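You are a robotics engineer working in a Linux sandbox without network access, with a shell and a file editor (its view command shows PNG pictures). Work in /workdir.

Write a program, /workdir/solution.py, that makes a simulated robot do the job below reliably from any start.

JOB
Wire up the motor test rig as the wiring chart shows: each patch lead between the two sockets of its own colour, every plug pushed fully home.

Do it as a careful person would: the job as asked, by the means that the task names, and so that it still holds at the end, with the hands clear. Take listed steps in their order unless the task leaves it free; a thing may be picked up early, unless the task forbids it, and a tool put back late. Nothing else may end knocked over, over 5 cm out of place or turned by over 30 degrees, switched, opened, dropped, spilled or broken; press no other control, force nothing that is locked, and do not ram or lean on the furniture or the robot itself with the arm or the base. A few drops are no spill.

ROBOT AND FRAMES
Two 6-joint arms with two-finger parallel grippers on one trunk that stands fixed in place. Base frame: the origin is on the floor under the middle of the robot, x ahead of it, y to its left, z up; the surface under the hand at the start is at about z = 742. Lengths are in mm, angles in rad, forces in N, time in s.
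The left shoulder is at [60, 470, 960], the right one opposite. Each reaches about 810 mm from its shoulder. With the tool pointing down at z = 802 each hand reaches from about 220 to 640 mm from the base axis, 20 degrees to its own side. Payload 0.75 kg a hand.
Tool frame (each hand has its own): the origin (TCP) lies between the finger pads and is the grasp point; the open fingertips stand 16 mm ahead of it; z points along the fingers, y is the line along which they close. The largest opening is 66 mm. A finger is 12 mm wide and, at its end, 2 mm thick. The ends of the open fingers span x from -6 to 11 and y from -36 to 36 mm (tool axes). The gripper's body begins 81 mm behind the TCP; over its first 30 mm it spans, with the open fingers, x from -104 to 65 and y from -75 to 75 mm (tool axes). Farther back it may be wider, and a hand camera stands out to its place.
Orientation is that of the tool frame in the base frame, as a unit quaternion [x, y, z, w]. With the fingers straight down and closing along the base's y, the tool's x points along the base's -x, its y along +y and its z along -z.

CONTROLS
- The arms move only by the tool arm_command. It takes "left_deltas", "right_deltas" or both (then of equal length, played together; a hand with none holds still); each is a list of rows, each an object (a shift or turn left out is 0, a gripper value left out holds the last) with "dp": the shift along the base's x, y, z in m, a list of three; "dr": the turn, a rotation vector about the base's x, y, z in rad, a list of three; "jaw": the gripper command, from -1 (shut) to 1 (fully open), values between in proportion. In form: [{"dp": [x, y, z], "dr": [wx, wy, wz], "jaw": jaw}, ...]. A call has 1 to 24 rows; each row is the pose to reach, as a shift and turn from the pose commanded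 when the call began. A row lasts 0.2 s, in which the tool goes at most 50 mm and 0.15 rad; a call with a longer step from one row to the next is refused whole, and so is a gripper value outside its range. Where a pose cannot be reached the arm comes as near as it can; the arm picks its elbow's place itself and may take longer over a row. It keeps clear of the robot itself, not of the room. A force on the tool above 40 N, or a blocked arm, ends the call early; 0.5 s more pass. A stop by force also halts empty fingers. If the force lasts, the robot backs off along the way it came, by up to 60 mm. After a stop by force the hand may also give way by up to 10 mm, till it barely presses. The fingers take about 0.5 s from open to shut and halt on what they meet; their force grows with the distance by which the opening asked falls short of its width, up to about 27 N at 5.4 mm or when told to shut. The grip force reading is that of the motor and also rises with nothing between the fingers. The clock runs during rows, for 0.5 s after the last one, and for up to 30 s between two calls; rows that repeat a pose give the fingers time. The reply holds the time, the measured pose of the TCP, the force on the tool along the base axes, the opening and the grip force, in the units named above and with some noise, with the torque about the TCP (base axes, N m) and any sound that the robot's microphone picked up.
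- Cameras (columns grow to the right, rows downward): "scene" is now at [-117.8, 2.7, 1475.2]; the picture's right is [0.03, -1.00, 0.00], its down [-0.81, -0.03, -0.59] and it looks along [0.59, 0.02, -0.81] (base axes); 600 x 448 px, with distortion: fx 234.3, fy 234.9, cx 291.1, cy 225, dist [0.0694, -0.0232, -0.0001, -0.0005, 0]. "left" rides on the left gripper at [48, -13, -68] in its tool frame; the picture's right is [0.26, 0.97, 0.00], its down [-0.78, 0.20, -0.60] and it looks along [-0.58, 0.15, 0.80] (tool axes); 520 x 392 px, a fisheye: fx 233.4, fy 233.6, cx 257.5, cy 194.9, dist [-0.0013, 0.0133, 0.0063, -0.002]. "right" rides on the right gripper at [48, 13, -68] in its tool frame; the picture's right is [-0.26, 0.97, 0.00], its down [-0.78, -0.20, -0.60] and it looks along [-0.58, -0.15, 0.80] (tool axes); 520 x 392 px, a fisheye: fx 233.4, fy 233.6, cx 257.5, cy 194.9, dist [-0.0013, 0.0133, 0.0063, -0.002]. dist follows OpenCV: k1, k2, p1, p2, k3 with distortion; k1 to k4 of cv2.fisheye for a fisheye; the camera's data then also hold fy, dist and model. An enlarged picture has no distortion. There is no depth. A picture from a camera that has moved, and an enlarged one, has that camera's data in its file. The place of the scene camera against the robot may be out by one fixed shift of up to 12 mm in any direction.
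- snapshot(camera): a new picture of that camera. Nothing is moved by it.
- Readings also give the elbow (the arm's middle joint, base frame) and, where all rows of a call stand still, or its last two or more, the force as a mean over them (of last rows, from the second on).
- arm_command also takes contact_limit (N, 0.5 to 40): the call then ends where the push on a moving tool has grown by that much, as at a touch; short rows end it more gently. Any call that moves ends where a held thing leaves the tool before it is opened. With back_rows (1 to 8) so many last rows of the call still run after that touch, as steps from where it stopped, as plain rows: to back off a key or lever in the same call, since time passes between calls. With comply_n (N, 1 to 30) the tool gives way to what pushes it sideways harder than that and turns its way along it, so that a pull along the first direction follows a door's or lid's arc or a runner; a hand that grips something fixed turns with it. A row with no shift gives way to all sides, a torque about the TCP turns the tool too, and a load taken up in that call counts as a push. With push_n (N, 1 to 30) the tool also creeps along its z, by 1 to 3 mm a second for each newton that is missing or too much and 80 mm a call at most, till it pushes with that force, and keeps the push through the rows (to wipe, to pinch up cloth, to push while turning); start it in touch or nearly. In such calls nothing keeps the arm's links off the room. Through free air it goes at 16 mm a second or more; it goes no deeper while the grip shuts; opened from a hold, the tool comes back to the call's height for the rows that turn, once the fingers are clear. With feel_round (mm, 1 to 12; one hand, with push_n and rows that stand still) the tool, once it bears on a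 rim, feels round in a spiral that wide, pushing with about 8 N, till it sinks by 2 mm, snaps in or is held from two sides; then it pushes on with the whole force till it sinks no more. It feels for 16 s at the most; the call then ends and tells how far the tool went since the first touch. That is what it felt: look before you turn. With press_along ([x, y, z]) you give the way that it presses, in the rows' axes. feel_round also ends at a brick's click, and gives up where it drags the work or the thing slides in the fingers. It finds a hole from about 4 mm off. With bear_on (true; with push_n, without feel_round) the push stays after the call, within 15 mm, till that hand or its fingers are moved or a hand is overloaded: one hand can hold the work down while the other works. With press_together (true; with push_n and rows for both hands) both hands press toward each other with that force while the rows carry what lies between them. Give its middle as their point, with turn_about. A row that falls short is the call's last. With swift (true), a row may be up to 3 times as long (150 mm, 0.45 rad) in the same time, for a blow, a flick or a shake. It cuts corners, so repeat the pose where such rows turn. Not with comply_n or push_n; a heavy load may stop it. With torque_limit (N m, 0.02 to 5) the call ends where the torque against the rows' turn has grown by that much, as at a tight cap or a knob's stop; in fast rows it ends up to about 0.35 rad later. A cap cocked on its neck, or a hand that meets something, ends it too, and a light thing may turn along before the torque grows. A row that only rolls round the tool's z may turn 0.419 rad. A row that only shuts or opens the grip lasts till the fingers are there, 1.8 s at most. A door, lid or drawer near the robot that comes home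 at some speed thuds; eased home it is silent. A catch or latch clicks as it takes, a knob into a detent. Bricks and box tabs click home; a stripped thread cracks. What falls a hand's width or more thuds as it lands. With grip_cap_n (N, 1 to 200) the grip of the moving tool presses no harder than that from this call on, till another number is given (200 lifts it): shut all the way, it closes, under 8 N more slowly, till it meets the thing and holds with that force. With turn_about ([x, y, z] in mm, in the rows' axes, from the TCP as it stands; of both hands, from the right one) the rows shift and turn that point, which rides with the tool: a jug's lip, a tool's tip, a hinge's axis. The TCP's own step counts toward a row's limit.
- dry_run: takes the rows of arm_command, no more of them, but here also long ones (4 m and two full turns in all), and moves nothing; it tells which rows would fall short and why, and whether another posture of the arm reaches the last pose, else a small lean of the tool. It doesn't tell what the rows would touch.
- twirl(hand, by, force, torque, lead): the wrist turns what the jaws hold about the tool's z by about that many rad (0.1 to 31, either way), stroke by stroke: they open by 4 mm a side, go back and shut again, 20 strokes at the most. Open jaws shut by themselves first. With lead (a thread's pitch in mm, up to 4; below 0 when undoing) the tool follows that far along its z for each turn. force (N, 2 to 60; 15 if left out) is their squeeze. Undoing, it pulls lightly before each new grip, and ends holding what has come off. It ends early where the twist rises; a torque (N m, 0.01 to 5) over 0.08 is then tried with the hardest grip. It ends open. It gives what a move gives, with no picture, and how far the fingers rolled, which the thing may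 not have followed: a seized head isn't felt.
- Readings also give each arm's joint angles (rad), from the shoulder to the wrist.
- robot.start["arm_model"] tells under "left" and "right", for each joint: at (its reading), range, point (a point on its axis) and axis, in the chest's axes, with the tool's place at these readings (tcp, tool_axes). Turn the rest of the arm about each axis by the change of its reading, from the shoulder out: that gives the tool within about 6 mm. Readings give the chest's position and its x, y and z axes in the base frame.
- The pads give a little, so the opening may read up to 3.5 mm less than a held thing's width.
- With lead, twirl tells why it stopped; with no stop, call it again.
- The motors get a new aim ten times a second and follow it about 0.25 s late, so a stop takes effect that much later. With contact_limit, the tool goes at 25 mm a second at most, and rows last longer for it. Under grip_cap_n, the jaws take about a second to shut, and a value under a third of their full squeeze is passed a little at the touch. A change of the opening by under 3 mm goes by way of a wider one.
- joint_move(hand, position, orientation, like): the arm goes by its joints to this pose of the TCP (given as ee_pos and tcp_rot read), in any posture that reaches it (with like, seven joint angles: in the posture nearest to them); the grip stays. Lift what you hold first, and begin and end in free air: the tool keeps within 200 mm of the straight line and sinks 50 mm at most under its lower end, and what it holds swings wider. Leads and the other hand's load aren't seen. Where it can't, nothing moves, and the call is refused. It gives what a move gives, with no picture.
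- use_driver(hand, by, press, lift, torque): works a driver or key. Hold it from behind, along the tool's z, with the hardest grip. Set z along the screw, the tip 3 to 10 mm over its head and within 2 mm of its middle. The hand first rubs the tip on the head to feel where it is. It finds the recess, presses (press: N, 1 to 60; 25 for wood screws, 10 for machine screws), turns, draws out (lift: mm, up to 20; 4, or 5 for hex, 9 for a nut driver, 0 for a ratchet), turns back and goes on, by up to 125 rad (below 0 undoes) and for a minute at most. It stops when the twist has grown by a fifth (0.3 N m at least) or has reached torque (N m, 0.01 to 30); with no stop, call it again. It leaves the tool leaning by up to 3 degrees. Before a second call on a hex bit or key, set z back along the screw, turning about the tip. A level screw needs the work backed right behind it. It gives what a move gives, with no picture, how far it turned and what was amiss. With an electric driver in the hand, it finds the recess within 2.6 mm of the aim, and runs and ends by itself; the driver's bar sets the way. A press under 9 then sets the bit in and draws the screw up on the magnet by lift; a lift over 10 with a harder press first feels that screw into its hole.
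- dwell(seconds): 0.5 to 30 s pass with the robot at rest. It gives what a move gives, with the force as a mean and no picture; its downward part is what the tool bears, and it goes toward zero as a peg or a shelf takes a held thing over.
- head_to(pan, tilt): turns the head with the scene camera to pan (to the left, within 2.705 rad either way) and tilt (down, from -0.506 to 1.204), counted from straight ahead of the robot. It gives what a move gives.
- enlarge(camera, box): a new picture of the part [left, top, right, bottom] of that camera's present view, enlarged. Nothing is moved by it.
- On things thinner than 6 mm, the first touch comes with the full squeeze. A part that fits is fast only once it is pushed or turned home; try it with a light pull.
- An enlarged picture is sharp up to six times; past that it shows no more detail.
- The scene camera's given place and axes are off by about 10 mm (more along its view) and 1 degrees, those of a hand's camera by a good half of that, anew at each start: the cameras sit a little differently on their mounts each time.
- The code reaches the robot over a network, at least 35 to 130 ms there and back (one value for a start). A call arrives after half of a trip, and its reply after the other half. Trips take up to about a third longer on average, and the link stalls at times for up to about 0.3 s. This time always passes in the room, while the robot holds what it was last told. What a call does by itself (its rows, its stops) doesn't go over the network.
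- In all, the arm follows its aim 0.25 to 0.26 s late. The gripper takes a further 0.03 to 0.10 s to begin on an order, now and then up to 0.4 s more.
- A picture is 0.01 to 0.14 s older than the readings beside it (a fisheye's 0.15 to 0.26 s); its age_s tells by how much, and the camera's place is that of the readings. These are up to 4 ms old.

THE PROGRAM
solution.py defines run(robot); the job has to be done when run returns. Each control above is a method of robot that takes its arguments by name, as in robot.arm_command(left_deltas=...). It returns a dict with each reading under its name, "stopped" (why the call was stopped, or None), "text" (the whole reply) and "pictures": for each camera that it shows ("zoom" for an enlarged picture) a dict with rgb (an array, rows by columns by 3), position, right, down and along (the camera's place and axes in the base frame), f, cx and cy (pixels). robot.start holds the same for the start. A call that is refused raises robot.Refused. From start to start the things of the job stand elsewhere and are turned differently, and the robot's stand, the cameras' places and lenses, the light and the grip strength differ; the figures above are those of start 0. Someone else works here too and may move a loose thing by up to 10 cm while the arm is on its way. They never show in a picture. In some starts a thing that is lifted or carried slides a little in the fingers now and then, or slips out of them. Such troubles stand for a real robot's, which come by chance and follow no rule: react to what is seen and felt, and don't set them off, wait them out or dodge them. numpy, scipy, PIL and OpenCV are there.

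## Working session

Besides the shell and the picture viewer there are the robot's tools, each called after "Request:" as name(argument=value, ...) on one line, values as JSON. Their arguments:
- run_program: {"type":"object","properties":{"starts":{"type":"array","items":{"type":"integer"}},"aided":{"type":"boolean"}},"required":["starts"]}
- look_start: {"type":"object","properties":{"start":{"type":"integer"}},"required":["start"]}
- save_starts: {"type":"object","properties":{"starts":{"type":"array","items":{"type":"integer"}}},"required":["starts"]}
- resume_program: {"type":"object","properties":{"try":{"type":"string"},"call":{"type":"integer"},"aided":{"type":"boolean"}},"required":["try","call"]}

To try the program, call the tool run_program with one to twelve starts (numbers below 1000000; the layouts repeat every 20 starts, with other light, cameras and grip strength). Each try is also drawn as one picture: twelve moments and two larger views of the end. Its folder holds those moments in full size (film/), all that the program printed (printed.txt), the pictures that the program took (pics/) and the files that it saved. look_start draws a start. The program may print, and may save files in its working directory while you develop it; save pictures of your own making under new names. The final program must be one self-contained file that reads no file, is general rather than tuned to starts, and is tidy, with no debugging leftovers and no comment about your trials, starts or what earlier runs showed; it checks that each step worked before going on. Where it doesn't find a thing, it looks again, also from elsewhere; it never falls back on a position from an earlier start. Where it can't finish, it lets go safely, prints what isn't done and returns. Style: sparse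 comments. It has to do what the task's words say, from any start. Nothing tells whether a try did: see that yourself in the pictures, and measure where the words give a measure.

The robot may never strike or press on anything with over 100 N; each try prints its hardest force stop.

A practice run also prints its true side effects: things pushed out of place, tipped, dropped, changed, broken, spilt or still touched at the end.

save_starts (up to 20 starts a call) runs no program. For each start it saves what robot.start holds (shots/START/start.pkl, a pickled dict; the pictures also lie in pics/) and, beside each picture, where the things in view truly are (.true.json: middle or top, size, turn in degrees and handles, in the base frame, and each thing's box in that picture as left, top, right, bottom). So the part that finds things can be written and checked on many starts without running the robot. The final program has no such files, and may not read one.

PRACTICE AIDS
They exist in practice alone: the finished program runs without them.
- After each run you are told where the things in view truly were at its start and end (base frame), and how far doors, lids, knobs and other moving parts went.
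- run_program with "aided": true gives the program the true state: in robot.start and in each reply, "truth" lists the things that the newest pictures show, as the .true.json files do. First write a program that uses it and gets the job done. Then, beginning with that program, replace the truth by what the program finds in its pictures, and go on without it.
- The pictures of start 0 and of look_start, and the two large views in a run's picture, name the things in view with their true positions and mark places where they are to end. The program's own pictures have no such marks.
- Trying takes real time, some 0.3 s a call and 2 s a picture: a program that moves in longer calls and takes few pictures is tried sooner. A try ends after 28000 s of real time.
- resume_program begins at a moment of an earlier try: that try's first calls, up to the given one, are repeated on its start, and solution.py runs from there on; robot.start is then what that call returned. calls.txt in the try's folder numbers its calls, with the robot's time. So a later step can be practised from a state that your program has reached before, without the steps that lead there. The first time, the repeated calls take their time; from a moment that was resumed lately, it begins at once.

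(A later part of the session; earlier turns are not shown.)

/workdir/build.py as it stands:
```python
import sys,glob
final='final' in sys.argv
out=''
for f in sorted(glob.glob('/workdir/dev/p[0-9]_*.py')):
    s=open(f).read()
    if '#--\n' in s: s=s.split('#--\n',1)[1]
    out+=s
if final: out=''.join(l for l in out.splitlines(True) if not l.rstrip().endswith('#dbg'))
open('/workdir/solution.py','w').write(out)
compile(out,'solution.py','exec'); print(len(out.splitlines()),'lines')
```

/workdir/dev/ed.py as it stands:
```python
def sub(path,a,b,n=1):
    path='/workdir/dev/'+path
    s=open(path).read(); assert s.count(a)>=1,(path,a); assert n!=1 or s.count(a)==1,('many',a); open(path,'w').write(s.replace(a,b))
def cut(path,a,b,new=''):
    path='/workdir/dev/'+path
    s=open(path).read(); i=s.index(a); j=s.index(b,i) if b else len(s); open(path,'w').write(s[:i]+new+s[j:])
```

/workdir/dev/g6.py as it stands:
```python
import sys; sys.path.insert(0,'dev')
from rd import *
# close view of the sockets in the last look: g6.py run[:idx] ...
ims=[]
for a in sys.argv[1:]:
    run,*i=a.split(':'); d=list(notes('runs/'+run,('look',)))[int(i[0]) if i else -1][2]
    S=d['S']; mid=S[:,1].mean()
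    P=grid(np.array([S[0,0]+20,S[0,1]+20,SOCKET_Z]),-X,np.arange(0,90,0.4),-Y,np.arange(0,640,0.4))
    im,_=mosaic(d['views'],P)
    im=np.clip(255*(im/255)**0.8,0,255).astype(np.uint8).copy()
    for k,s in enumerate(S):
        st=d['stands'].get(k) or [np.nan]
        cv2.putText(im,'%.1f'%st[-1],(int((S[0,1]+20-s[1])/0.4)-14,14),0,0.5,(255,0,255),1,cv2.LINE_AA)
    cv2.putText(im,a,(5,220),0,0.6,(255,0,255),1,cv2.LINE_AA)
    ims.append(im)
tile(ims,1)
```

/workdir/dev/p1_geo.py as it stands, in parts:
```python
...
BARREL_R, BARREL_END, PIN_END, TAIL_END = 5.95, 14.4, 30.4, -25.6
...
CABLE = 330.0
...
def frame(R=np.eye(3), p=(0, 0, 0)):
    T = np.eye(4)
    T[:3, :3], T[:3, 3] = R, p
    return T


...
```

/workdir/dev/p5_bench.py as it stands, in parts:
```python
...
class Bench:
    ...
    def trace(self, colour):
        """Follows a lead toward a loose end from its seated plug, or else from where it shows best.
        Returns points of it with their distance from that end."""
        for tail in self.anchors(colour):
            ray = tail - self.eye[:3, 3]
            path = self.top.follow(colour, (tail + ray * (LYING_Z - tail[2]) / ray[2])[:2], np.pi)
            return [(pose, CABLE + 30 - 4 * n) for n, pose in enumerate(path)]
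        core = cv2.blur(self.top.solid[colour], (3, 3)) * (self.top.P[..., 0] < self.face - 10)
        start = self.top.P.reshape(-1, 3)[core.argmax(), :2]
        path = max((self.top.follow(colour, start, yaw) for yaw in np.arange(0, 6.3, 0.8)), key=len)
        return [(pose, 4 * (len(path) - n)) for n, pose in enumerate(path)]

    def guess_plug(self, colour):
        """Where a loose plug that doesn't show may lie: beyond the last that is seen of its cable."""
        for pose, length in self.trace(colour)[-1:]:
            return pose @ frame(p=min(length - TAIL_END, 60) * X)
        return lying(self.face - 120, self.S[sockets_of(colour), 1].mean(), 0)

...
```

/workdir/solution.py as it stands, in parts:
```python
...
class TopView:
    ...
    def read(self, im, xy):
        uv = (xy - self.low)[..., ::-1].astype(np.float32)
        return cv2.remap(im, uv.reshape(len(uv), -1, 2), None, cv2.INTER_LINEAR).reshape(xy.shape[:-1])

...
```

View /workdir/view/b.png

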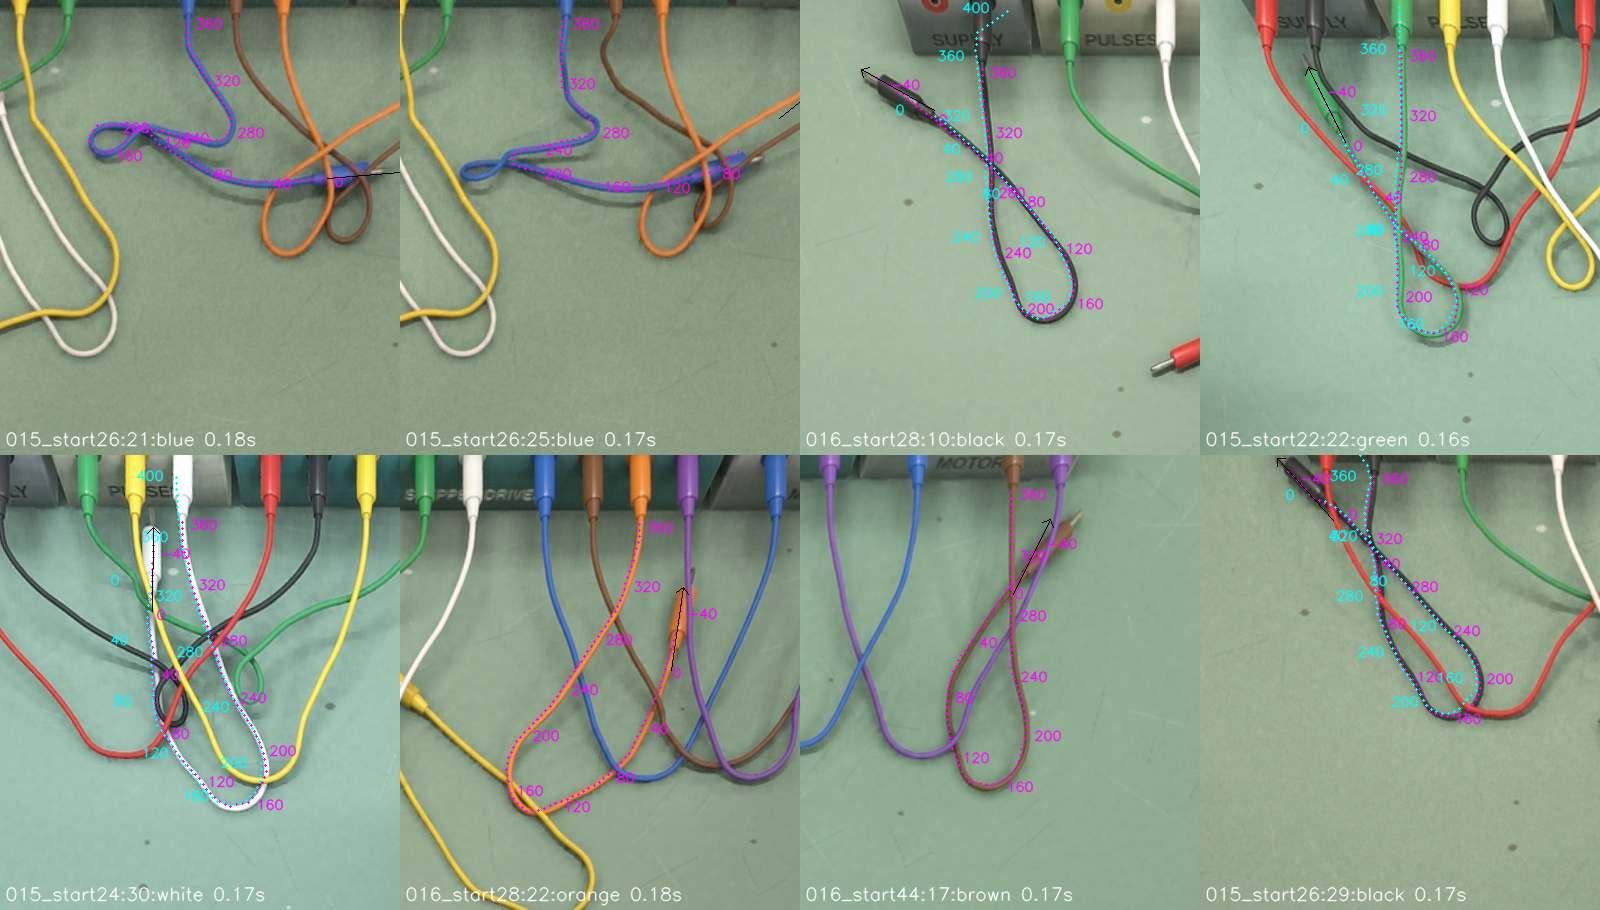

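```bash
cd /workdir; cat > /tmp/e.py <<'E'
import sys; sys.path.insert(0,'dev')
from ed import *
sub('p5_bench.py',"(pose, CABLE + 30 - 4 * n) for","(pose, min(CABLE + 30, 4 * len(path)) - 4 * n) for")
sub('p5_bench.py',"frame(p=min(length - TAIL_END, 60) * X)","frame(p=(length - TAIL_END) * X)")
E
python3 /tmp/e.py; python3 build.py; time python3 dev/g10.py 016_start28 | tail -22
```

```text
1476 lines
016_start28 0 ['tug yellow 0']
016_start28 1 ['tug yellow 0']
016_start28 4 ['notug red 0', 'fetch green']
016_start28 10 ['tug black 4']
016_start28 12 ['notug red 1', 'fetch red']
016_start28 14 ['notug red 1', 'fetch red']
016_start28 16 ['notug red 1', 'fetch red']
016_start28 17 ['tug brown 1']
016_start28 18 ['notug red 1', 'fetch red']
016_start28 19 ['search red', 'tug red 4']
016_start28 20 ['tug yellow 1']
016_start28 21 ['notug orange 1', 'fetch orange']
016_start28 22 ['search orange', 'tug orange 4']
016_start28 23 ['tug orange 4']
016_start28 24 ['notug orange 1', 'fetch orange']
016_start28 25 ['tug yellow 1']
016_start28 26 ['tug yellow 1']
real	1m4.023s
user	1m4.114s
sys	0m0.470s
```

```bash
cd /workdir; ls runs | tail -5; python3 build.py; python3 -c "import ast;ast.parse(open('solution.py').read())"; grep -n "4 \* len(path)" solution.py
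```

```text
015_start27
016_start28
016_start29
016_start30
016_start44
1476 lines
958:            return [(pose, min(CABLE + 30, 4 * len(path)) - 4 * n) for n, pose in enumerate(path)]
```

Request:
run_program(starts=[31,32,33,34,35,36,37,64])

```text
start 31: the program ran to its end; ended at 905 s after 533 calls; force stops 0; side effects: none; picture: runs/017_start31/film.png
truly, at the start (base frame, mm): red patch lead middle [301.0, 225.0, 744.0]; red plug middle [415.0, 211.0, 748.0], turned -108.0 degrees; red plug middle [402.0, 171.0, 748.0], turned -108.0 degrees; black patch lead middle [284.0, 435.0, 744.0]; black plug middle [397.0, 420.0, 748.0], turned -108.0 degrees; black plug middle [384.0, 380.0, 748.0], turned -108.0 degrees; yellow patch lead middle [319.0, 25.0, 744.0]; yellow plug middle [430.0, 53.0, 748.0], turned -87.0 degrees; yellow plug middle [433.0, 11.0, 748.0], turned -87.0 degrees; green patch lead middle [325.0, 315.0, 744.0]; green plug middle [439.0, 306.0, 748.0], turned -105.0 degrees; green plug middle [429.0, 265.0, 748.0], turned -105.0 degrees; white patch lead middle [331.0, 107.0, 744.0]; white plug middle [443.0, 128.0, 748.0], turned -90.0 degrees; white plug middle [443.0, 86.0, 748.0], turned -90.0 degrees; blue patch lead middle [312.0, -144.0, 744.0]
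truly, at the end (base frame, mm): red patch lead middle [410.0, 221.0, 765.0]; red plug middle [508.0, 320.0, 784.0], turned -90.0 degrees; red plug middle [508.0, 120.0, 784.0], turned -91.0 degrees; black patch lead middle [428.0, 190.0, 767.0]; black plug middle [508.0, 90.0, 784.0], turned -91.0 degrees; black plug middle [508.0, 290.0, 784.0], turned -90.0 degrees; yellow patch lead middle [403.0, 131.0, 766.0]; yellow plug middle [508.0, 205.0, 784.0], turned -91.0 degrees; yellow plug middle [508.0, 60.0, 784.0], turned -90.0 degrees; green patch lead middle [428.0, 133.0, 769.0]; green plug middle [508.0, 30.0, 784.0], turned -91.0 degrees; green plug middle [508.0, 235.0, 784.0], turned -90.0 degrees; white patch lead middle [406.0, 89.0, 764.0]; white plug middle [508.0, 175.0, 784.0], turned -90.0 degrees; white plug middle [508.0, 0.0, 784.0], turned -91.0 degrees; blue patch lead middle [403.0, -118.0, 764.0]
All nine leads are plugged in.

start 32: the program ran to its end; ended at 854 s after 536 calls; force stops 0; side effects: none; picture: runs/017_start32/film.png
truly, at the start (base frame, mm): red patch lead middle [363.0, 201.0, 744.0]; red plug middle [475.0, 223.0, 748.0], turned -90.0 degrees; red plug middle [475.0, 180.0, 748.0], turned -90.0 degrees; black patch lead middle [408.0, 462.0, 744.0]; black plug middle [521.0, 449.0, 748.0], turned -107.0 degrees; black plug middle [509.0, 409.0, 748.0], turned -107.0 degrees; yellow patch lead middle [341.0, 0.0, 744.0]; yellow plug middle [449.0, 38.0, 748.0], turned -81.0 degrees; yellow plug middle [455.0, -3.0, 748.0], turned -81.0 degrees; green patch lead middle [362.0, 347.0, 744.0]; green plug middle [476.0, 354.0, 748.0], turned -97.0 degrees; green plug middle [471.0, 312.0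, 748.0], turned -97.0 degrees; white patch lead middle [303.0, 66.0, 744.0]; white plug middle [405.0, 120.0, 748.0], turned -73.0 degrees; white plug middle [417.0, 79.0, 748.0], turned -73.0 degrees; blue patch lead middle [279.0, -130.0, 746.0]
truly, at the end (base frame, mm): red patch lead middle [411.0, 221.0, 763.0]; red plug middle [508.0, 320.0, 784.0], turned -90.0 degrees; red plug middle [508.0, 120.0, 784.0], turned -90.0 degrees; black patch lead middle [426.0, 190.0, 766.0]; black plug middle [508.0, 90.0, 784.0], turned -91.0 degrees; black plug middle [508.0, 290.0, 784.0], turned -90.0 degrees; yellow patch lead middle [405.0, 123.0, 764.0]; yellow plug middle [508.0, 205.0, 784.0], turned -90.0 degrees; yellow plug middle [508.0, 60.0, 784.0], turned -91.0 degrees; green patch lead middle [417.0, 136.0, 773.0]; green plug middle [508.0, 31.0, 784.0], turned -91.0 degrees; green plug middle [508.0, 235.0, 784.0], turned -90.0 degrees; white patch lead middle [431.0, 61.0, 778.0]; white plug middle [508.0, 0.0, 784.0], turned -91.0 degrees; white plug middle [508.0, 175.0, 784.0], turned -90.0 degrees; blue patch lead middle [403.0, -115.0, 765.0]
All nine leads are plugged in.

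start 33: the program ran to its end; ended at 794 s after 502 calls; force stops 0; side effects: none; picture: runs/017_start33/film.png
truly, at the start (base frame, mm): red patch lead middle [274.0, 81.0, 744.0]; red plug middle [385.0, 108.0, 748.0], turned -87.0 degrees; red plug middle [387.0, 67.0, 748.0], turned -87.0 degrees; black patch lead middle [322.0, 296.0, 744.0]; black plug middle [435.0, 283.0, 748.0], turned -107.0 degrees; black plug middle [423.0, 243.0, 748.0], turned -107.0 degrees; yellow patch lead middle [300.0, -66.0, 744.0]; yellow plug middle [412.0, -43.0, 748.0], turned -89.0 degrees; yellow plug middle [412.0, -85.0, 748.0], turned -89.0 degrees; green patch lead middle [360.0, 191.0, 744.0]; green plug middle [474.0, 197.0, 748.0], turned -98.0 degrees; green plug middle [468.0, 155.0, 748.0], turned -98.0 degrees; white patch lead middle [352.0, 36.0, 744.0]; white plug middle [463.0, 62.0, 748.0], turned -87.0 degrees; white plug middle [465.0, 20.0, 748.0], turned -87.0 degrees; blue patch lead middle [349.0, -257.0, 744.0]
truly, at the end (base frame, mm): red patch lead middle [411.0, 120.0, 764.0]; red plug middle [508.0, 220.0, 784.0], turned -90.0 degrees; red plug middle [508.0, 20.0, 784.0], turned -91.0 degrees; black patch lead middle [427.0, 90.0, 768.0]; black plug middle [508.0, -10.0, 784.0], turned -91.0 degrees; black plug middle [508.0, 190.0, 784.0], turned -90.0 degrees; yellow patch lead middle [416.0, 35.0, 770.0]; yellow plug middle [508.0, -40.0, 784.0], turned -90.0 degrees; yellow plug middle [508.0, 105.0, 784.0], turned -91.0 degrees; green patch lead middle [428.0, 33.0, 767.0]; green plug middle [508.0, -70.0, 784.0], turned -91.0 degrees; green plug middle [508.0, 135.0, 784.0], turned -90.0 degrees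; white patch lead middle [407.0, -13.0, 763.0]; white plug middle [508.0, 75.0, 784.0], turned -90.0 degrees; white plug middle [508.0, -100.0, 784.0], turned -90.0 degrees; blue patch lead middle [403.0, -218.0, 763.0]
All nine leads are plugged in.

start 34: the program ran to its end; ended at 1306 s after 776 calls; force stops 0; side effects: none; picture: runs/017_start34/film.png
truly, at the start (base frame, mm): red patch lead middle [299.0, 111.0, 744.0]; red plug middle [413.0, 112.0, 748.0], turned -101.0 degrees; red plug middle [405.0, 70.0, 748.0], turned -101.0 degrees; black patch lead middle [366.0, 302.0, 744.0]; black plug middle [473.0, 342.0, 748.0], turned -80.0 degrees; black plug middle [480.0, 300.0, 748.0], turned -80.0 degrees; yellow patch lead middle [317.0, -130.0, 744.0]; yellow plug middle [410.0, -64.0, 748.0], turned -65.0 degrees; yellow plug middle [428.0, -103.0, 748.0], turned -65.0 degrees; green patch lead middle [319.0, 218.0, 744.0]; green plug middle [434.0, 222.0, 748.0], turned -99.0 degrees; green plug middle [427.0, 181.0, 748.0], turned -99.0 degrees; white patch lead middle [279.0, -2.0, 744.0]; white plug middle [390.0, 28.0, 748.0], turned -85.0 degrees; white plug middle [393.0, -14.0, 748.0], turned -85.0 degrees; blue patch lead middle [354.0, -264.0, 744.0]
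truly, at the end (base frame, mm): red patch lead middle [411.0, 121.0, 763.0]; red plug middle [508.0, 220.0, 784.0], turned -90.0 degrees; red plug middle [508.0, 20.0, 784.0], turned -91.0 degrees; black patch lead middle [411.0, 94.0, 766.0]; black plug middle [508.0, 190.0, 784.0], turned -90.0 degrees; black plug middle [508.0, -10.0, 784.0], turned -91.0 degrees; yellow patch lead middle [413.0, 32.0, 774.0]; yellow plug middle [508.0, -40.0, 784.0], turned -90.0 degrees; yellow plug middle [508.0, 105.0, 784.0], turned -90.0 degrees; green patch lead middle [425.0, 33.0, 775.0]; green plug middle [508.0, -70.0, 784.0], turned -90.0 degrees; green plug middle [508.0, 135.0, 784.0], turned -90.0 degrees; white patch lead middle [407.0, -12.0, 764.0]; white plug middle [508.0, 75.0, 784.0], turned -90.0 degrees; white plug middle [508.0, -100.0, 784.0], turned -90.0 degrees; blue patch lead middle [403.0, -218.0, 763.0]
All nine leads are plugged in.

start 35: the program ran to its end; ended at 1059 s after 640 calls; force stops 0; side effects: none; picture: runs/017_start35/film.png
truly, at the start (base frame, mm): red patch lead middle [294.0, 128.0, 745.0]; red plug middle [412.0, 110.0, 748.0], turned -113.0 degrees; red plug middle [381.0, 51.0, 748.0], turned -116.0 degrees; black patch lead middle [282.0, 291.0, 745.0]; black plug middle [397.0, 312.0, 748.0], turned -86.0 degrees; black plug middle [391.0, 289.0, 748.0], turned -80.0 degrees; yellow patch lead middle [307.0, -64.0, 744.0]; yellow plug middle [421.0, -56.0, 748.0], turned -97.0 degrees; yellow plug middle [416.0, -98.0, 748.0], turned -97.0 degrees; green patch lead middle [339.0, 239.0, 744.0]; green plug middle [452.0, 222.0, 748.0], turned -107.0 degrees; green plug middle [438.0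, 182.0, 748.0], turned -110.0 degrees; white patch lead middle [350.0, 71.0, 744.0]; white plug middle [460.0, 72.0, 748.0], turned -109.0 degrees; white plug middle [459.0, 25.0, 748.0], turned -102.0 degrees; blue patch lead middle [278.0, -226.0, 744.0]
truly, at the end (base frame, mm): red patch lead middle [410.0, 123.0, 765.0]; red plug middle [508.0, 220.0, 784.0], turned -90.0 degrees; red plug middle [508.0, 20.0, 784.0], turned -91.0 degrees; black patch lead middle [429.0, 90.0, 768.0]; black plug middle [508.0, -10.0, 784.0], turned -91.0 degrees; black plug middle [508.0, 190.0, 784.0], turned -90.0 degrees; yellow patch lead middle [418.0, 36.0, 769.0]; yellow plug middle [508.0, -40.0, 784.0], turned -90.0 degrees; yellow plug middle [508.0, 105.0, 784.0], turned -91.0 degrees; green patch lead middle [427.0, 32.0, 769.0]; green plug middle [508.0, -70.0, 784.0], turned -91.0 degrees; green plug middle [508.0, 135.0, 784.0], turned -90.0 degrees; white patch lead middle [407.0, -11.0, 763.0]; white plug middle [508.0, 75.0, 784.0], turned -90.0 degrees; white plug middle [508.0, -100.0, 784.0], turned -90.0 degrees; blue patch lead middle [403.0, -216.0, 765.0]
All nine leads are plugged in.

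start 36: the program ran to its end; ended at 976 s after 600 calls; force stops 0; side effects: none; picture: runs/017_start36/film.png
truly, at the start (base frame, mm): red patch lead middle [320.0, 186.0, 744.0]; red plug middle [429.0, 223.0, 748.0], turned -81.0 degrees; red plug middle [434.0, 182.0, 748.0], turned -85.0 degrees; black patch lead middle [377.0, 483.0, 744.0]; black plug middle [484.0, 442.0, 748.0], turned -121.0 degrees; black plug middle [462.0, 406.0, 748.0], turned -121.0 degrees; yellow patch lead middle [284.0, -2.0, 744.0]; yellow plug middle [395.0, 24.0, 748.0], turned -87.0 degrees; yellow plug middle [397.0, -18.0, 748.0], turned -87.0 degrees; green patch lead middle [354.0, 257.0, 744.0]; green plug middle [448.0, 321.0, 748.0], turned -66.0 degrees; green plug middle [465.0, 282.0, 748.0], turned -66.0 degrees; white patch lead middle [305.0, 122.0, 744.0]; white plug middle [414.0, 123.0, 748.0], turned -100.0 degrees; white plug middle [417.0, 84.0, 748.0], turned -105.0 degrees; blue patch lead middle [266.0, -147.0, 744.0]
truly, at the end (base frame, mm): red patch lead middle [411.0, 220.0, 765.0]; red plug middle [508.0, 320.0, 784.0], turned -90.0 degrees; red plug middle [508.0, 120.0, 784.0], turned -90.0 degrees; black patch lead middle [427.0, 190.0, 768.0]; black plug middle [508.0, 90.0, 784.0], turned -91.0 degrees; black plug middle [508.0, 290.0, 784.0], turned -90.0 degrees; yellow patch lead middle [403.0, 134.0, 766.0]; yellow plug middle [508.0, 205.0, 784.0], turned -90.0 degrees; yellow plug middle [508.0, 60.0, 784.0], turned -91.0 degrees; green patch lead middle [428.0, 133.0, 768.0]; green plug middle [508.0, 30.0, 784.0], turned -91.0 degrees; green plug middle [508.0, 235.0, 784.0], turned -90.0 degrees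; white patch lead middle [407.0, 88.0, 764.0]; white plug middle [508.0, 175.0, 784.0], turned -90.0 degrees; white plug middle [508.0, 0.0, 784.0], turned -90.0 degrees; blue patch lead middle [404.0, -118.0, 762.0]
All nine leads are plugged in.

start 37: the program ran to its end; ended at 758 s after 476 calls; force stops 0; side effects: none; picture: runs/017_start37/film.png
truly, at the start (base frame, mm): red patch lead middle [264.0, 68.0, 744.0]; red plug middle [372.0, 105.0, 748.0], turned -81.0 degrees; red plug middle [379.0, 64.0, 748.0], turned -81.0 degrees; black patch lead middle [340.0, 354.0, 744.0]; black plug middle [446.0, 312.0, 748.0], turned -122.0 degrees; black plug middle [424.0, 276.0, 748.0], turned -122.0 degrees; yellow patch lead middle [287.0, -93.0, 744.0]; yellow plug middle [400.0, -73.0, 748.0], turned -91.0 degrees; yellow plug middle [399.0, -115.0, 748.0], turned -91.0 degrees; green patch lead middle [282.0, 189.0, 744.0]; green plug middle [395.0, 204.0, 748.0], turned -93.0 degrees; green plug middle [393.0, 162.0, 748.0], turned -93.0 degrees; white patch lead middle [278.0, -11.0, 744.0]; white plug middle [391.0, 5.0, 748.0], turned -93.0 degrees; white plug middle [389.0, -37.0, 748.0], turned -93.0 degrees; blue patch lead middle [341.0, -232.0, 744.0]
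truly, at the end (base frame, mm): red patch lead middle [410.0, 121.0, 764.0]; red plug middle [508.0, 220.0, 784.0], turned -90.0 degrees; red plug middle [508.0, 20.0, 784.0], turned -91.0 degrees; black patch lead middle [427.0, 90.0, 768.0]; black plug middle [508.0, -10.0, 784.0], turned -91.0 degrees; black plug middle [508.0, 190.0, 784.0], turned -90.0 degrees; yellow patch lead middle [415.0, 34.0, 771.0]; yellow plug middle [508.0, -40.0, 784.0], turned -90.0 degrees; yellow plug middle [508.0, 105.0, 784.0], turned -90.0 degrees; green patch lead middle [430.0, 33.0, 768.0]; green plug middle [508.0, -70.0, 784.0], turned -91.0 degrees; green plug middle [508.0, 135.0, 784.0], turned -90.0 degrees; white patch lead middle [407.0, -13.0, 764.0]; white plug middle [508.0, 75.0, 784.0], turned -90.0 degrees; white plug middle [508.0, -100.0, 784.0], turned -90.0 degrees; blue patch lead middle [405.0, -228.0, 764.0]
All nine leads are plugged in.

start 64: the program ran to its end; ended at 1165 s after 718 calls; force stops 0; side effects: none; picture: runs/017_start64/film.png
truly, at the start (base frame, mm): red patch lead middle [285.0, 149.0, 745.0]; red plug middle [397.0, 168.0, 748.0], turned -92.0 degrees; red plug middle [397.0, 125.0, 748.0], turned -91.0 degrees; black patch lead middle [331.0, 383.0, 744.0]; black plug middle [445.0, 383.0, 748.0], turned -101.0 degrees; black plug middle [437.0, 341.0, 748.0], turned -101.0 degrees; yellow patch lead middle [307.0, -30.0, 744.0]; yellow plug middle [417.0, 3.0, 748.0], turned -84.0 degrees; yellow plug middle [421.0, -39.0, 748.0], turned -84.0 degrees; green patch lead middle [319.0, 213.0, 744.0]; green plug middle [429.0, 246.0, 748.0], turned -84.0 degrees; green plug middle [433.0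, 204.0, 748.0], turned -84.0 degrees; white patch lead middle [358.0, 120.0, 744.0]; white plug middle [470.0, 145.0, 748.0], turned -88.0 degrees; white plug middle [471.0, 103.0, 748.0], turned -88.0 degrees; blue patch lead middle [276.0, -242.0, 744.0]
truly, at the end (base frame, mm): red patch lead middle [410.0, 170.0, 765.0]; red plug middle [508.0, 270.0, 784.0], turned -90.0 degrees; red plug middle [508.0, 70.0, 784.0], turned -90.0 degrees; black patch lead middle [427.0, 140.0, 767.0]; black plug middle [508.0, 40.0, 784.0], turned -91.0 degrees; black plug middle [508.0, 240.0, 784.0], turned -90.0 degrees; yellow patch lead middle [402.0, 84.0, 765.0]; yellow plug middle [508.0, 155.0, 784.0], turned -90.0 degrees; yellow plug middle [508.0, 10.0, 784.0], turned -91.0 degrees; green patch lead middle [430.0, 82.0, 767.0]; green plug middle [508.0, -20.0, 784.0], turned -91.0 degrees; green plug middle [508.0, 185.0, 784.0], turned -90.0 degrees; white patch lead middle [406.0, 38.0, 763.0]; white plug middle [508.0, 125.0, 784.0], turned -90.0 degrees; white plug middle [508.0, -50.0, 784.0], turned -91.0 degrees; blue patch lead middle [404.0, -169.0, 764.0]
All nine leads are plugged in.
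```

```bash
cd /workdir; cp solution.py dev/old/solution_017.py; mkdir -p dev/old/017; cp dev/p[0-9]_*.py dev/old/017/; python3 dev/g6.py 017_start31 017_start32 017_start33 017_start34 017_start35 017_start36 017_start37 017_start64; python3 dev/f2.py runs/017_start3* runs/017_start64 | cut -c1-230
```

```text
runs/017_start31 21 steps, 15 clean
   59.0 == tug yellow 0 [332. 22.] [-100. 0.] left 22 plug [442. 24.] to [342. 23.] tz2.4 [tug grip 2.2 tip z 2.4] [tugged 2.2 [-98.77 0.26 6.82] [ 3.]
   178.4 == tug red 0 [324. 168.] [-92. 38.] left 30 plug [413. 142.] to [319. 174.] tz1.9 [tug grip 1.4 tip z 1.9] [tugged 1.1 [-92.78 37.49 7.95] [ 3]
   531.2 == tug orange 0 [ 304. -115.] [-65. 27.] right 30 plug [ 421. -116.] to [ 355. -108.] tz2.9 [tug grip 1.8 tip z 2.9] [tugged 1.4 [-65.41 26.92 5.26] [ 4]
   646.5 purple R13 t30 c0.5 (405 -253 -7) hv0.95 tz0.9 |0.93 d1(3 -1) |0.95 OK17
   807.3 brown R16 t38 c1.8 (438 -336 -6) hv0.96 tz0.5 |0.95 d2(1 -3) |0.93 OK17
   854.3 brown R11 t30 c1.0 (437 -379 -35) hv0.97 tz0.1 |0.91 d2(3 -1) |0.88 OK18
runs/017_start32 23 steps, 18 clean
   55.9 == tug green 0 [352. 319.] [-120. -50.] left 15 plug [485. 304.] to [364. 293.] tz0.4 [tug grip 2.0 tip z 0.5] [tugged 2.0 [-119.37 -50.75 6.99] []
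   163.0 == tug white 0 [306. 80.] [-65. -27.] left 30 plug [419. 111.] to [352. 90.] tz1.1 [tug grip 1.7 tip z 1.1] [tugged 1.3 [-64.86 -27.4 7.57] [ 4]
   340.1 == tug blue 0 [ 280. -154.] [-49. 49.] right 30 plug [ 405. -159.] to [ 349. -146.] tz1.3 [tug grip 2.0 tip z 1.3] [tugged 2.0 [-50.63 48.31 5.08] [-2]
   444.6 == tug blue 0 [ 329. -216.] [-92. -38.] right 8 plug [ 428. -141.] to [ 345. -193.] tz-0.5 [tug grip 2.6 tip z -0.3] [HELD BACK [-23.61 -8.82 -0.27] Tru] [tugged 2.6 [-69.14 -28.95 6.24] [ ] [HELD BACK [-20.37 -8.22 0.94]
   539.7 == tug blue 1 [ 292. -223.] [-65. 27.] right 8 plug [ 370. -188.] to [ 313. -196.] tz-1.0 [tug grip 2.3 tip z -0.9] [tugged 2.3 [-64.85 27.25 5.81] [ 3]
runs/017_start33 20 steps, 16 clean
   57.8 == tug yellow 0 [299. -42.] [-65. -27.] right 22 plug [385. -43.] to [318. -52.] tz-1.2 [tug grip 1.6 tip z -1.0] [tugged 1.5 [-64.5 -26.99 5.52] [ 4]
   422.5 yellow L3 t38 c1.1 (357 -100 -32) hv0.98 tz1.5 |0.97 d0(-3 -1) |0.88 OK16
   472.1 == tug orange 0 [ 299. -162.] [-70. 0.] right 30 plug [ 401. -162.] to [ 331. -162.] tz-0.7 [tug grip 1.3 tip z -0.6] [tugged 1.2 [-70.08 0.32 6.07] [ 5.]
   541.4 blue R10 t15 c0.9 (433 -227 12) hv0.95 tz-1.1 |0.83 d4(-1 -2) |0.85 OK18
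runs/017_start34 36 steps, 14 clean
   59.6 == tug green 0 [302. 218.] [-70. 0.] left 30 plug [411. 201.] to [342. 209.] tz1.1 [tug grip 1.8 tip z 1.1] [tugged 1.8 [-71.64 2.13 6.1 ] [ 5.]
   173.8 == tug yellow 0 [293. -88.] [-65. -27.] right 22 plug [394. -46.] to [329. -73.] tz-1.1 [tug grip 1.8 tip z -1.2] [tugged 1.8 [-64.88 -26.28 5.64] [ ]
   288.7 black L1 t15 c1.4 (463 320 9) hv0.82 tz-0.2 |0.90 x-0 z-2 p-17 [no seat] [put down (array([330. , 92.29]), n]
   437.6 green L8 t30 c3.2 (369 266 61) hv0.98 tz0.1 |0.93 d8(2 3) dr0.62 x-1 z+2 p-1
   476.0 == again 8 8.70000000000001 0.0 right tz37.9 GAP10.6 OK17
   500.2 yellow R7 t30 c1.5 (329 -69 24) hv0.95 tz-0.3 |0.96 d1(4 -1) |0.98 OK17
   550.0 yellow L3 t38 c1.7 (376 -121 -50) hv0.98 tz0.7 |0.92 d1(-2 -0) |0.79 OK16
   603.0 == tug orange 0 [ 359. -142.] [-130. 0.] right 30 plug [ 452. -145.] to [ 322. -143.] tz-2.1 [tug grip 1.8 tip z -2.0] [tugged 1.5 [-131.63 1.37 4.52] [ 3]
   745.9 == tug purple 1 [ 386. -285.] [-130. 0.] right 8 plug [ 471. -276.] to [ 341. -283.] tz-1.2 [tug grip 2.2 tip z -0.9] [tugged 2.2 [-131.13 1.42 6.66] [ 2]
   772.2 == tug purple 1 [ 319. -255.] [-27. -65.] right 8 plug [ 364. -227.] to [ 322. -276.] tz-2.0 [tug grip 1.5 tip z -2.4] [tugged 1.5 [-24.56 -64.52 7.43] [ ]
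   830.3 == tug orange 1 [ 266. -190.] [-37. 15.] right 30 plug [ 351. -184.] to [ 314. -183.] tz-2.4 [tug grip 1.5 tip z -2.3] [tugged 1.5 [-36.38 17.28 6.7 ] [ 2]
   942.3 == tug brown 1 [ 304. -289.] [-70. 0.] right 30 plug [ 394. -384.] to [ 349. -352.] tz-0.6 [tug grip 1.8 tip z -1.3] [tugged 1.8 [-70.37 1.76 8.19] [ 4.]
   974.9 == tug brown 1 [ 278. -286.] [-40. 0.] right 30 plug [ 364. -336.] to [ 331. -321.] tz-2.0 [tug grip 1.8 tip z -2.0] [tugged 1.5 [-40.61 0.17 5.8 ] [ 3.]
   1006.1 == tug brown 1 [ 254. -290.] [-28. -28.] right 22 plug [ 337. -308.] to [ 310. -308.] tz-2.5 [tug grip 1.8 tip z -2.4] [tugged 1.8 [-30.71 -26.98 3.65] [ ]
   1038.3 brown R11 t8 c3.3 (310 -318 -2) hv0.92 tz-0.3 |0.86 d2(1 1) |0.88 OK17
   1083.5 brown R16 t15 c1.5 (321 -373 -88) hv0.97 tz-0.4 [trapped]
   1106.5 == tug brown 3 [ 315. -243.] [-37. 15.] right 30 plug [ 319. -345.] to [ 314. -323.] tz-1.9 [tug grip 1.8 tip z -2.0] [tugged 1.8 [-38.99 16.72 5.34] [ 2]
   1134.3 brown R16 t15 c1.5 (309 -324 -88) hv0.93 tz-2.2 [trapped]
   1157.4 == tug brown 5 [ 305. -157.] [-15. 37.] right 30 plug [ 314. -297.] to [ 309. -259.] tz-0.8 [tug grip 1.5 tip z -0.6] [tugged 1.5 [-13.2 37.34 5.71] [-2.]
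   1185.2 brown R16 t15 c1.5 (315 -260 -87) hv0.98 tz-2.3 [trapped]
   1208.2 == tug brown 7 [ 317. -149.] [ 0. 100.] right 30 plug [ 317. -234.] to [ 317. -134.] tz-1.9 [tug grip 1.8 tip z -2.1] [tugged 1.5 [ 0.94 102.17 4.29] [-2]
   1237.3 brown L16 t45 c16.3 (308 -150 -110) hv0.96 tz0.7 [no seat] [put down (array([ 365. , -107.71])]
runs/017_start35 30 steps, 18 clean
   58.3 == tug yellow 0 [293. -48.] [-65. -27.] right 22 plug [410. -65.] to [346. -65.] tz-0.8 [tug grip 1.6 tip z -0.8] [tugged 1.6 [-63.93 -26.29 6.32] [ ]
   169.2 == tug red 0 [296. 132.] [-65. 27.] left 30 plug [401. 101.] to [334. 123.] tz0.3 [tug grip 1.6 tip z 0.4] [tugged 1.6 [-64.52 26.99 6.4 ] [ 3]
   576.7 == tug blue 0 [ 266. -210.] [-37. 15.] right 30 plug [ 380. -235.] to [ 342. -225.] tz-1.7 [tug grip 1.3 tip z -2.0] [tugged 1.3 [-37.29 15.85 5.56] [ 3]
   646.1 orange R15 t15 c1.1 (438 -143 13) hv0.97 tz-1.3 [no seat] [put down (array([ 330. , -176.68])]
   706.5 == tug blue 1 [ 259. -241.] [-28. 28.] right 30 plug [ 342. -263.] to [ 308. -249.] tz-2.0 [tug grip 1.6 tip z -1.9] [tugged 1.6 [-30.4 28.23 5.88] [1.5]
   774.9 blue R14 t30 c1.0 (326 -260 -85) hv0.96 tz-1.4 [trapped]
   799.2 == tug blue 3 [ 323. -119.] [-15. 37.] left 30 plug [ 321. -236.] to [ 319. -199.] tz-0.8 [tug grip 1.6 tip z -0.6] [tugged 1.6 [-13.27 36.1 5.16] [ 4.]
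   901.0 == tug brown 1 [ 394. -394.] [-92. 38.] right 30 plug [ 409. -437.] to [ 341. -379.] tz-1.1 [tug grip 1.6 tip z -1.5] [tugged 1.6 [-92.3 39.47 6.9 ] [ 4.] [no tug brown 1]
   931.9 brown R16 t15 c1.4 (330 -410 -85) hv0.91 tz-1.7 [trapped]
   954.7 == tug brown 4 [ 321. -251.] [-28. 28.] right 30 plug [ 330. -387.] to [ 325. -356.] tz-1.6 [tug grip 1.6 tip z -1.7] [tugged 1.6 [-29.63 27.27 4.77] [ 4]
   984.6 brown R16 t15 c3.4 (353 -352 -57) hv0.81 [covered]
   994.8 == tug brown 6 [ 318. -267.] [-49. 49.] right 30 plug [ 353. -352.] to [ 320. -294.] tz-1.3 [tug grip 1.6 tip z -1.4] [tugged 1.6 [-47.44 50.58 5.86] [ 2] [no tug brown 1]
runs/017_start36 26 steps, 17 clean
   56.6 == tug yellow 0 [266. 28.] [-40. 0.] left 22 plug [384. 31.] to [344. 30.] tz-0.8 [tug grip 2.2 tip z -1.0] [tugged 2.2 [-39.09 -1.62 8.37] [ 4]
   166.8 == tug red 0 [373. 222.] [-92. -92.] left 30 plug [418. 229.] to [315. 160.] tz-0.5 [tug grip 1.9 tip z -0.3] [tugged 1.9 [-93.49 -91.14 3.69] [-]
   346.7 == tug red 1 [272. 88.] [-40. 0.] left 30 plug [356. 130.] to [321. 116.] tz-0.7 [tug grip 1.6 tip z -0.7] [tugged 1.6 [-39.56 -0.75 7.09] [ 4]
   493.0 yellow L7 t30 c0.7 (364 -7 -73) hv0.91 tz-0.9 |0.95 OK16 [no tug orange 0]
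   532.1 == tug orange 0 [363. -52.] [-120. 50.] right 30 plug [ 454. -137.] to [350. -66.] [HELD BACK [-3.62 -0.15 -9.02] True] tz3.4 [tug grip 1.9 tip z 2.9] [tugged 1.9 [-117.36 51.01 6.46] [ ]
   566.6 == tug orange 0 [288. -37.] [-50. 120.] right 30 plug [ 435. -126.] to [351. -47.] [HELD BACK [-2.51 -0.95 -9.56] True] tz3.8 [tug grip 1.6 tip z 4.1] [tugged 1.6 [-51.14 120.11 5.68] [-]
   600.5 orange R12 t30 c0.8 (393 -62 -7) hv0.79 tz2.0 dr0.66 x-1 z-1 p-0 [trapped]
   697.7 == tug orange 3 [230. 82.] [ 0. 40.] left 30 plug [326. 30.] to [308. 45.] tz-1.2 [tug grip 1.6 tip z -1.3] [tugged 1.6 [ 0.41 40.01 7.49] [ 4.]
   769.1 == tug orange 1 [ 412. -199.] [-120. 50.] right 30 plug [ 452. -219.] to [ 333. -167.] tz1.2 [tug grip 1.9 tip z 1.0] [tugged 1.9 [-119.49 50.02 6.05] [ ]
runs/017_start37 20 steps, 16 clean
   56.9 == tug yellow 0 [263. -53.] [-37. -15.] right 30 plug [380. -59.] to [343. -60.] tz2.4 [tug grip 1.6 tip z 2.3] [tugged 1.6 [-37.48 -15.42 6.53] [ ]
   346.9 black L6 t30 c1.8 (431 327 29) hv0.89 tz-0.2 |0.88 |0.97 OK16
   459.1 == tug orange 0 [ 269. -146.] [-40. 0.] right 30 plug [ 379. -143.] to [ 339. -144.] tz1.2 [tug grip 1.6 tip z 1.1] [tugged 1.6 [-39.75 0.89 5.9 ] [ 3.] [no tug orange 0]
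   491.6 blue R10 t30 c0.3 (437 -221 -28) hv0.97 tz0.7 |0.95 OK16 [no tug orange 0]
runs/017_start64 33 steps, 16 clean
   56.4 == tug yellow 0 [333. 3.] [-65. -27.] left 15 plug [427. 10.] to [360. -2.] tz-0.4 [tug grip 2.3 tip z 0.1] [tugged 2.3 [-58.2 -27.72 7.06] [-1]
   121.1 white L9 t38 c2.7 (502 106 13) hv0.95 tz1.1 |0.95 STOP:blocked OK16
   160.8 == tug red 0 [324. 68.] [-92. -38.] left 22 plug [421. 93.] to [326. 63.] tz0.4 [tug grip 2.3 tip z 0.5] [tugged 2.3 [-93.06 -37.93 4.73] [ ]
   233.9 green L8 t30 c2.2 (441 258 20) hv0.96 tz0.8 GAP10.6 |0.91 STOP:blocked OK18
   496.8 == tug orange 0 [ 346. -151.] [-120. 50.] right 30 plug [ 477. -172.] to [ 353. -140.] tz0.8 [tug grip 1.8 tip z 0.8] [tugged 1.8 [-120. 49.27 5.74] [ 3.]
   533.0 == tug brown 0 [ 363. -323.] [-130. 0.] right 8 plug [ 480. -335.] to [ 350. -327.] tz-0.1 [tug grip 2.3 tip z 0.1] [tugged 2.3 [-130.09 -0.47 6.17] [ ]
   675.0 == tug blue 1 [ 362. -173.] [-100. 0.] right 30 plug [ 404. -217.] to [ 322. -186.] tz-0.8 [tug grip 2.3 tip z -0.7] [tugged 2.3 [-100.51 0.91 5.47] [ 3]
   745.4 == tug orange 1 [ 254. -112.] [-27. 65.] right 30 plug [ 367. -144.] to [ 321. -118.] tz-0.8 [tug grip 1.8 tip z -0.8] [tugged 1.8 [-27.41 62.07 3.98] [-3]
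   884.3 brown R16 t30 c1.4 (356 -348 -84) hv0.95 tz-0.2 [trapped]
   908.1 == tug brown 3 [ 333. -190.] [-28. 28.] right 30 plug [ 352. -322.] to [ 344. -289.] tz-0.5 [tug grip 1.8 tip z -0.5] [tugged 1.8 [-24.48 29.45 6.92] [ 4]
   936.0 brown R16 t30 c1.4 (349 -288 -82) hv0.95 tz-0.5 [trapped]
   960.1 == tug brown 5 [ 329. -125.] [-15. 37.] right 30 plug [ 345. -265.] to [ 339. -226.] tz-0.6 [tug grip 1.8 tip z -0.6] [tugged 1.8 [-15.7 37.65 6.3 ] [-3.] [no tug brown 1]
   986.7 brown R16 t30 c2.4 (339 -228 -84) hv0.95 tz-0.6 [trapped]
   1011.3 == tug brown 7 [340. -87.] [ 0. 100.] left 30 plug [ 336. -204.] to [ 338. -104.] tz-0.2 [tug grip 1.8 tip z -0.2] [tugged 1.6 [ 0.07 98.01 6.42] [ 4.]
   1040.3 brown L16 t38 c11.6 (330 -110 -103) hv0.90 tz0.3 [trapped]
   1065.8 == tug brown 9 [359. -24.] [-27. 65.] left 30 plug [331. -88.] to [337. -29.] tz0.0 [tug grip 1.8 tip z 0.2] [tugged 1.8 [-25.23 61.65 4.77] [ 4]
   1095.2 brown L16 t30 c11.2 (306 -33 -136) hv0.90 tz1.3 [no seat] [put down (array([365. , -69.92]), ]
```

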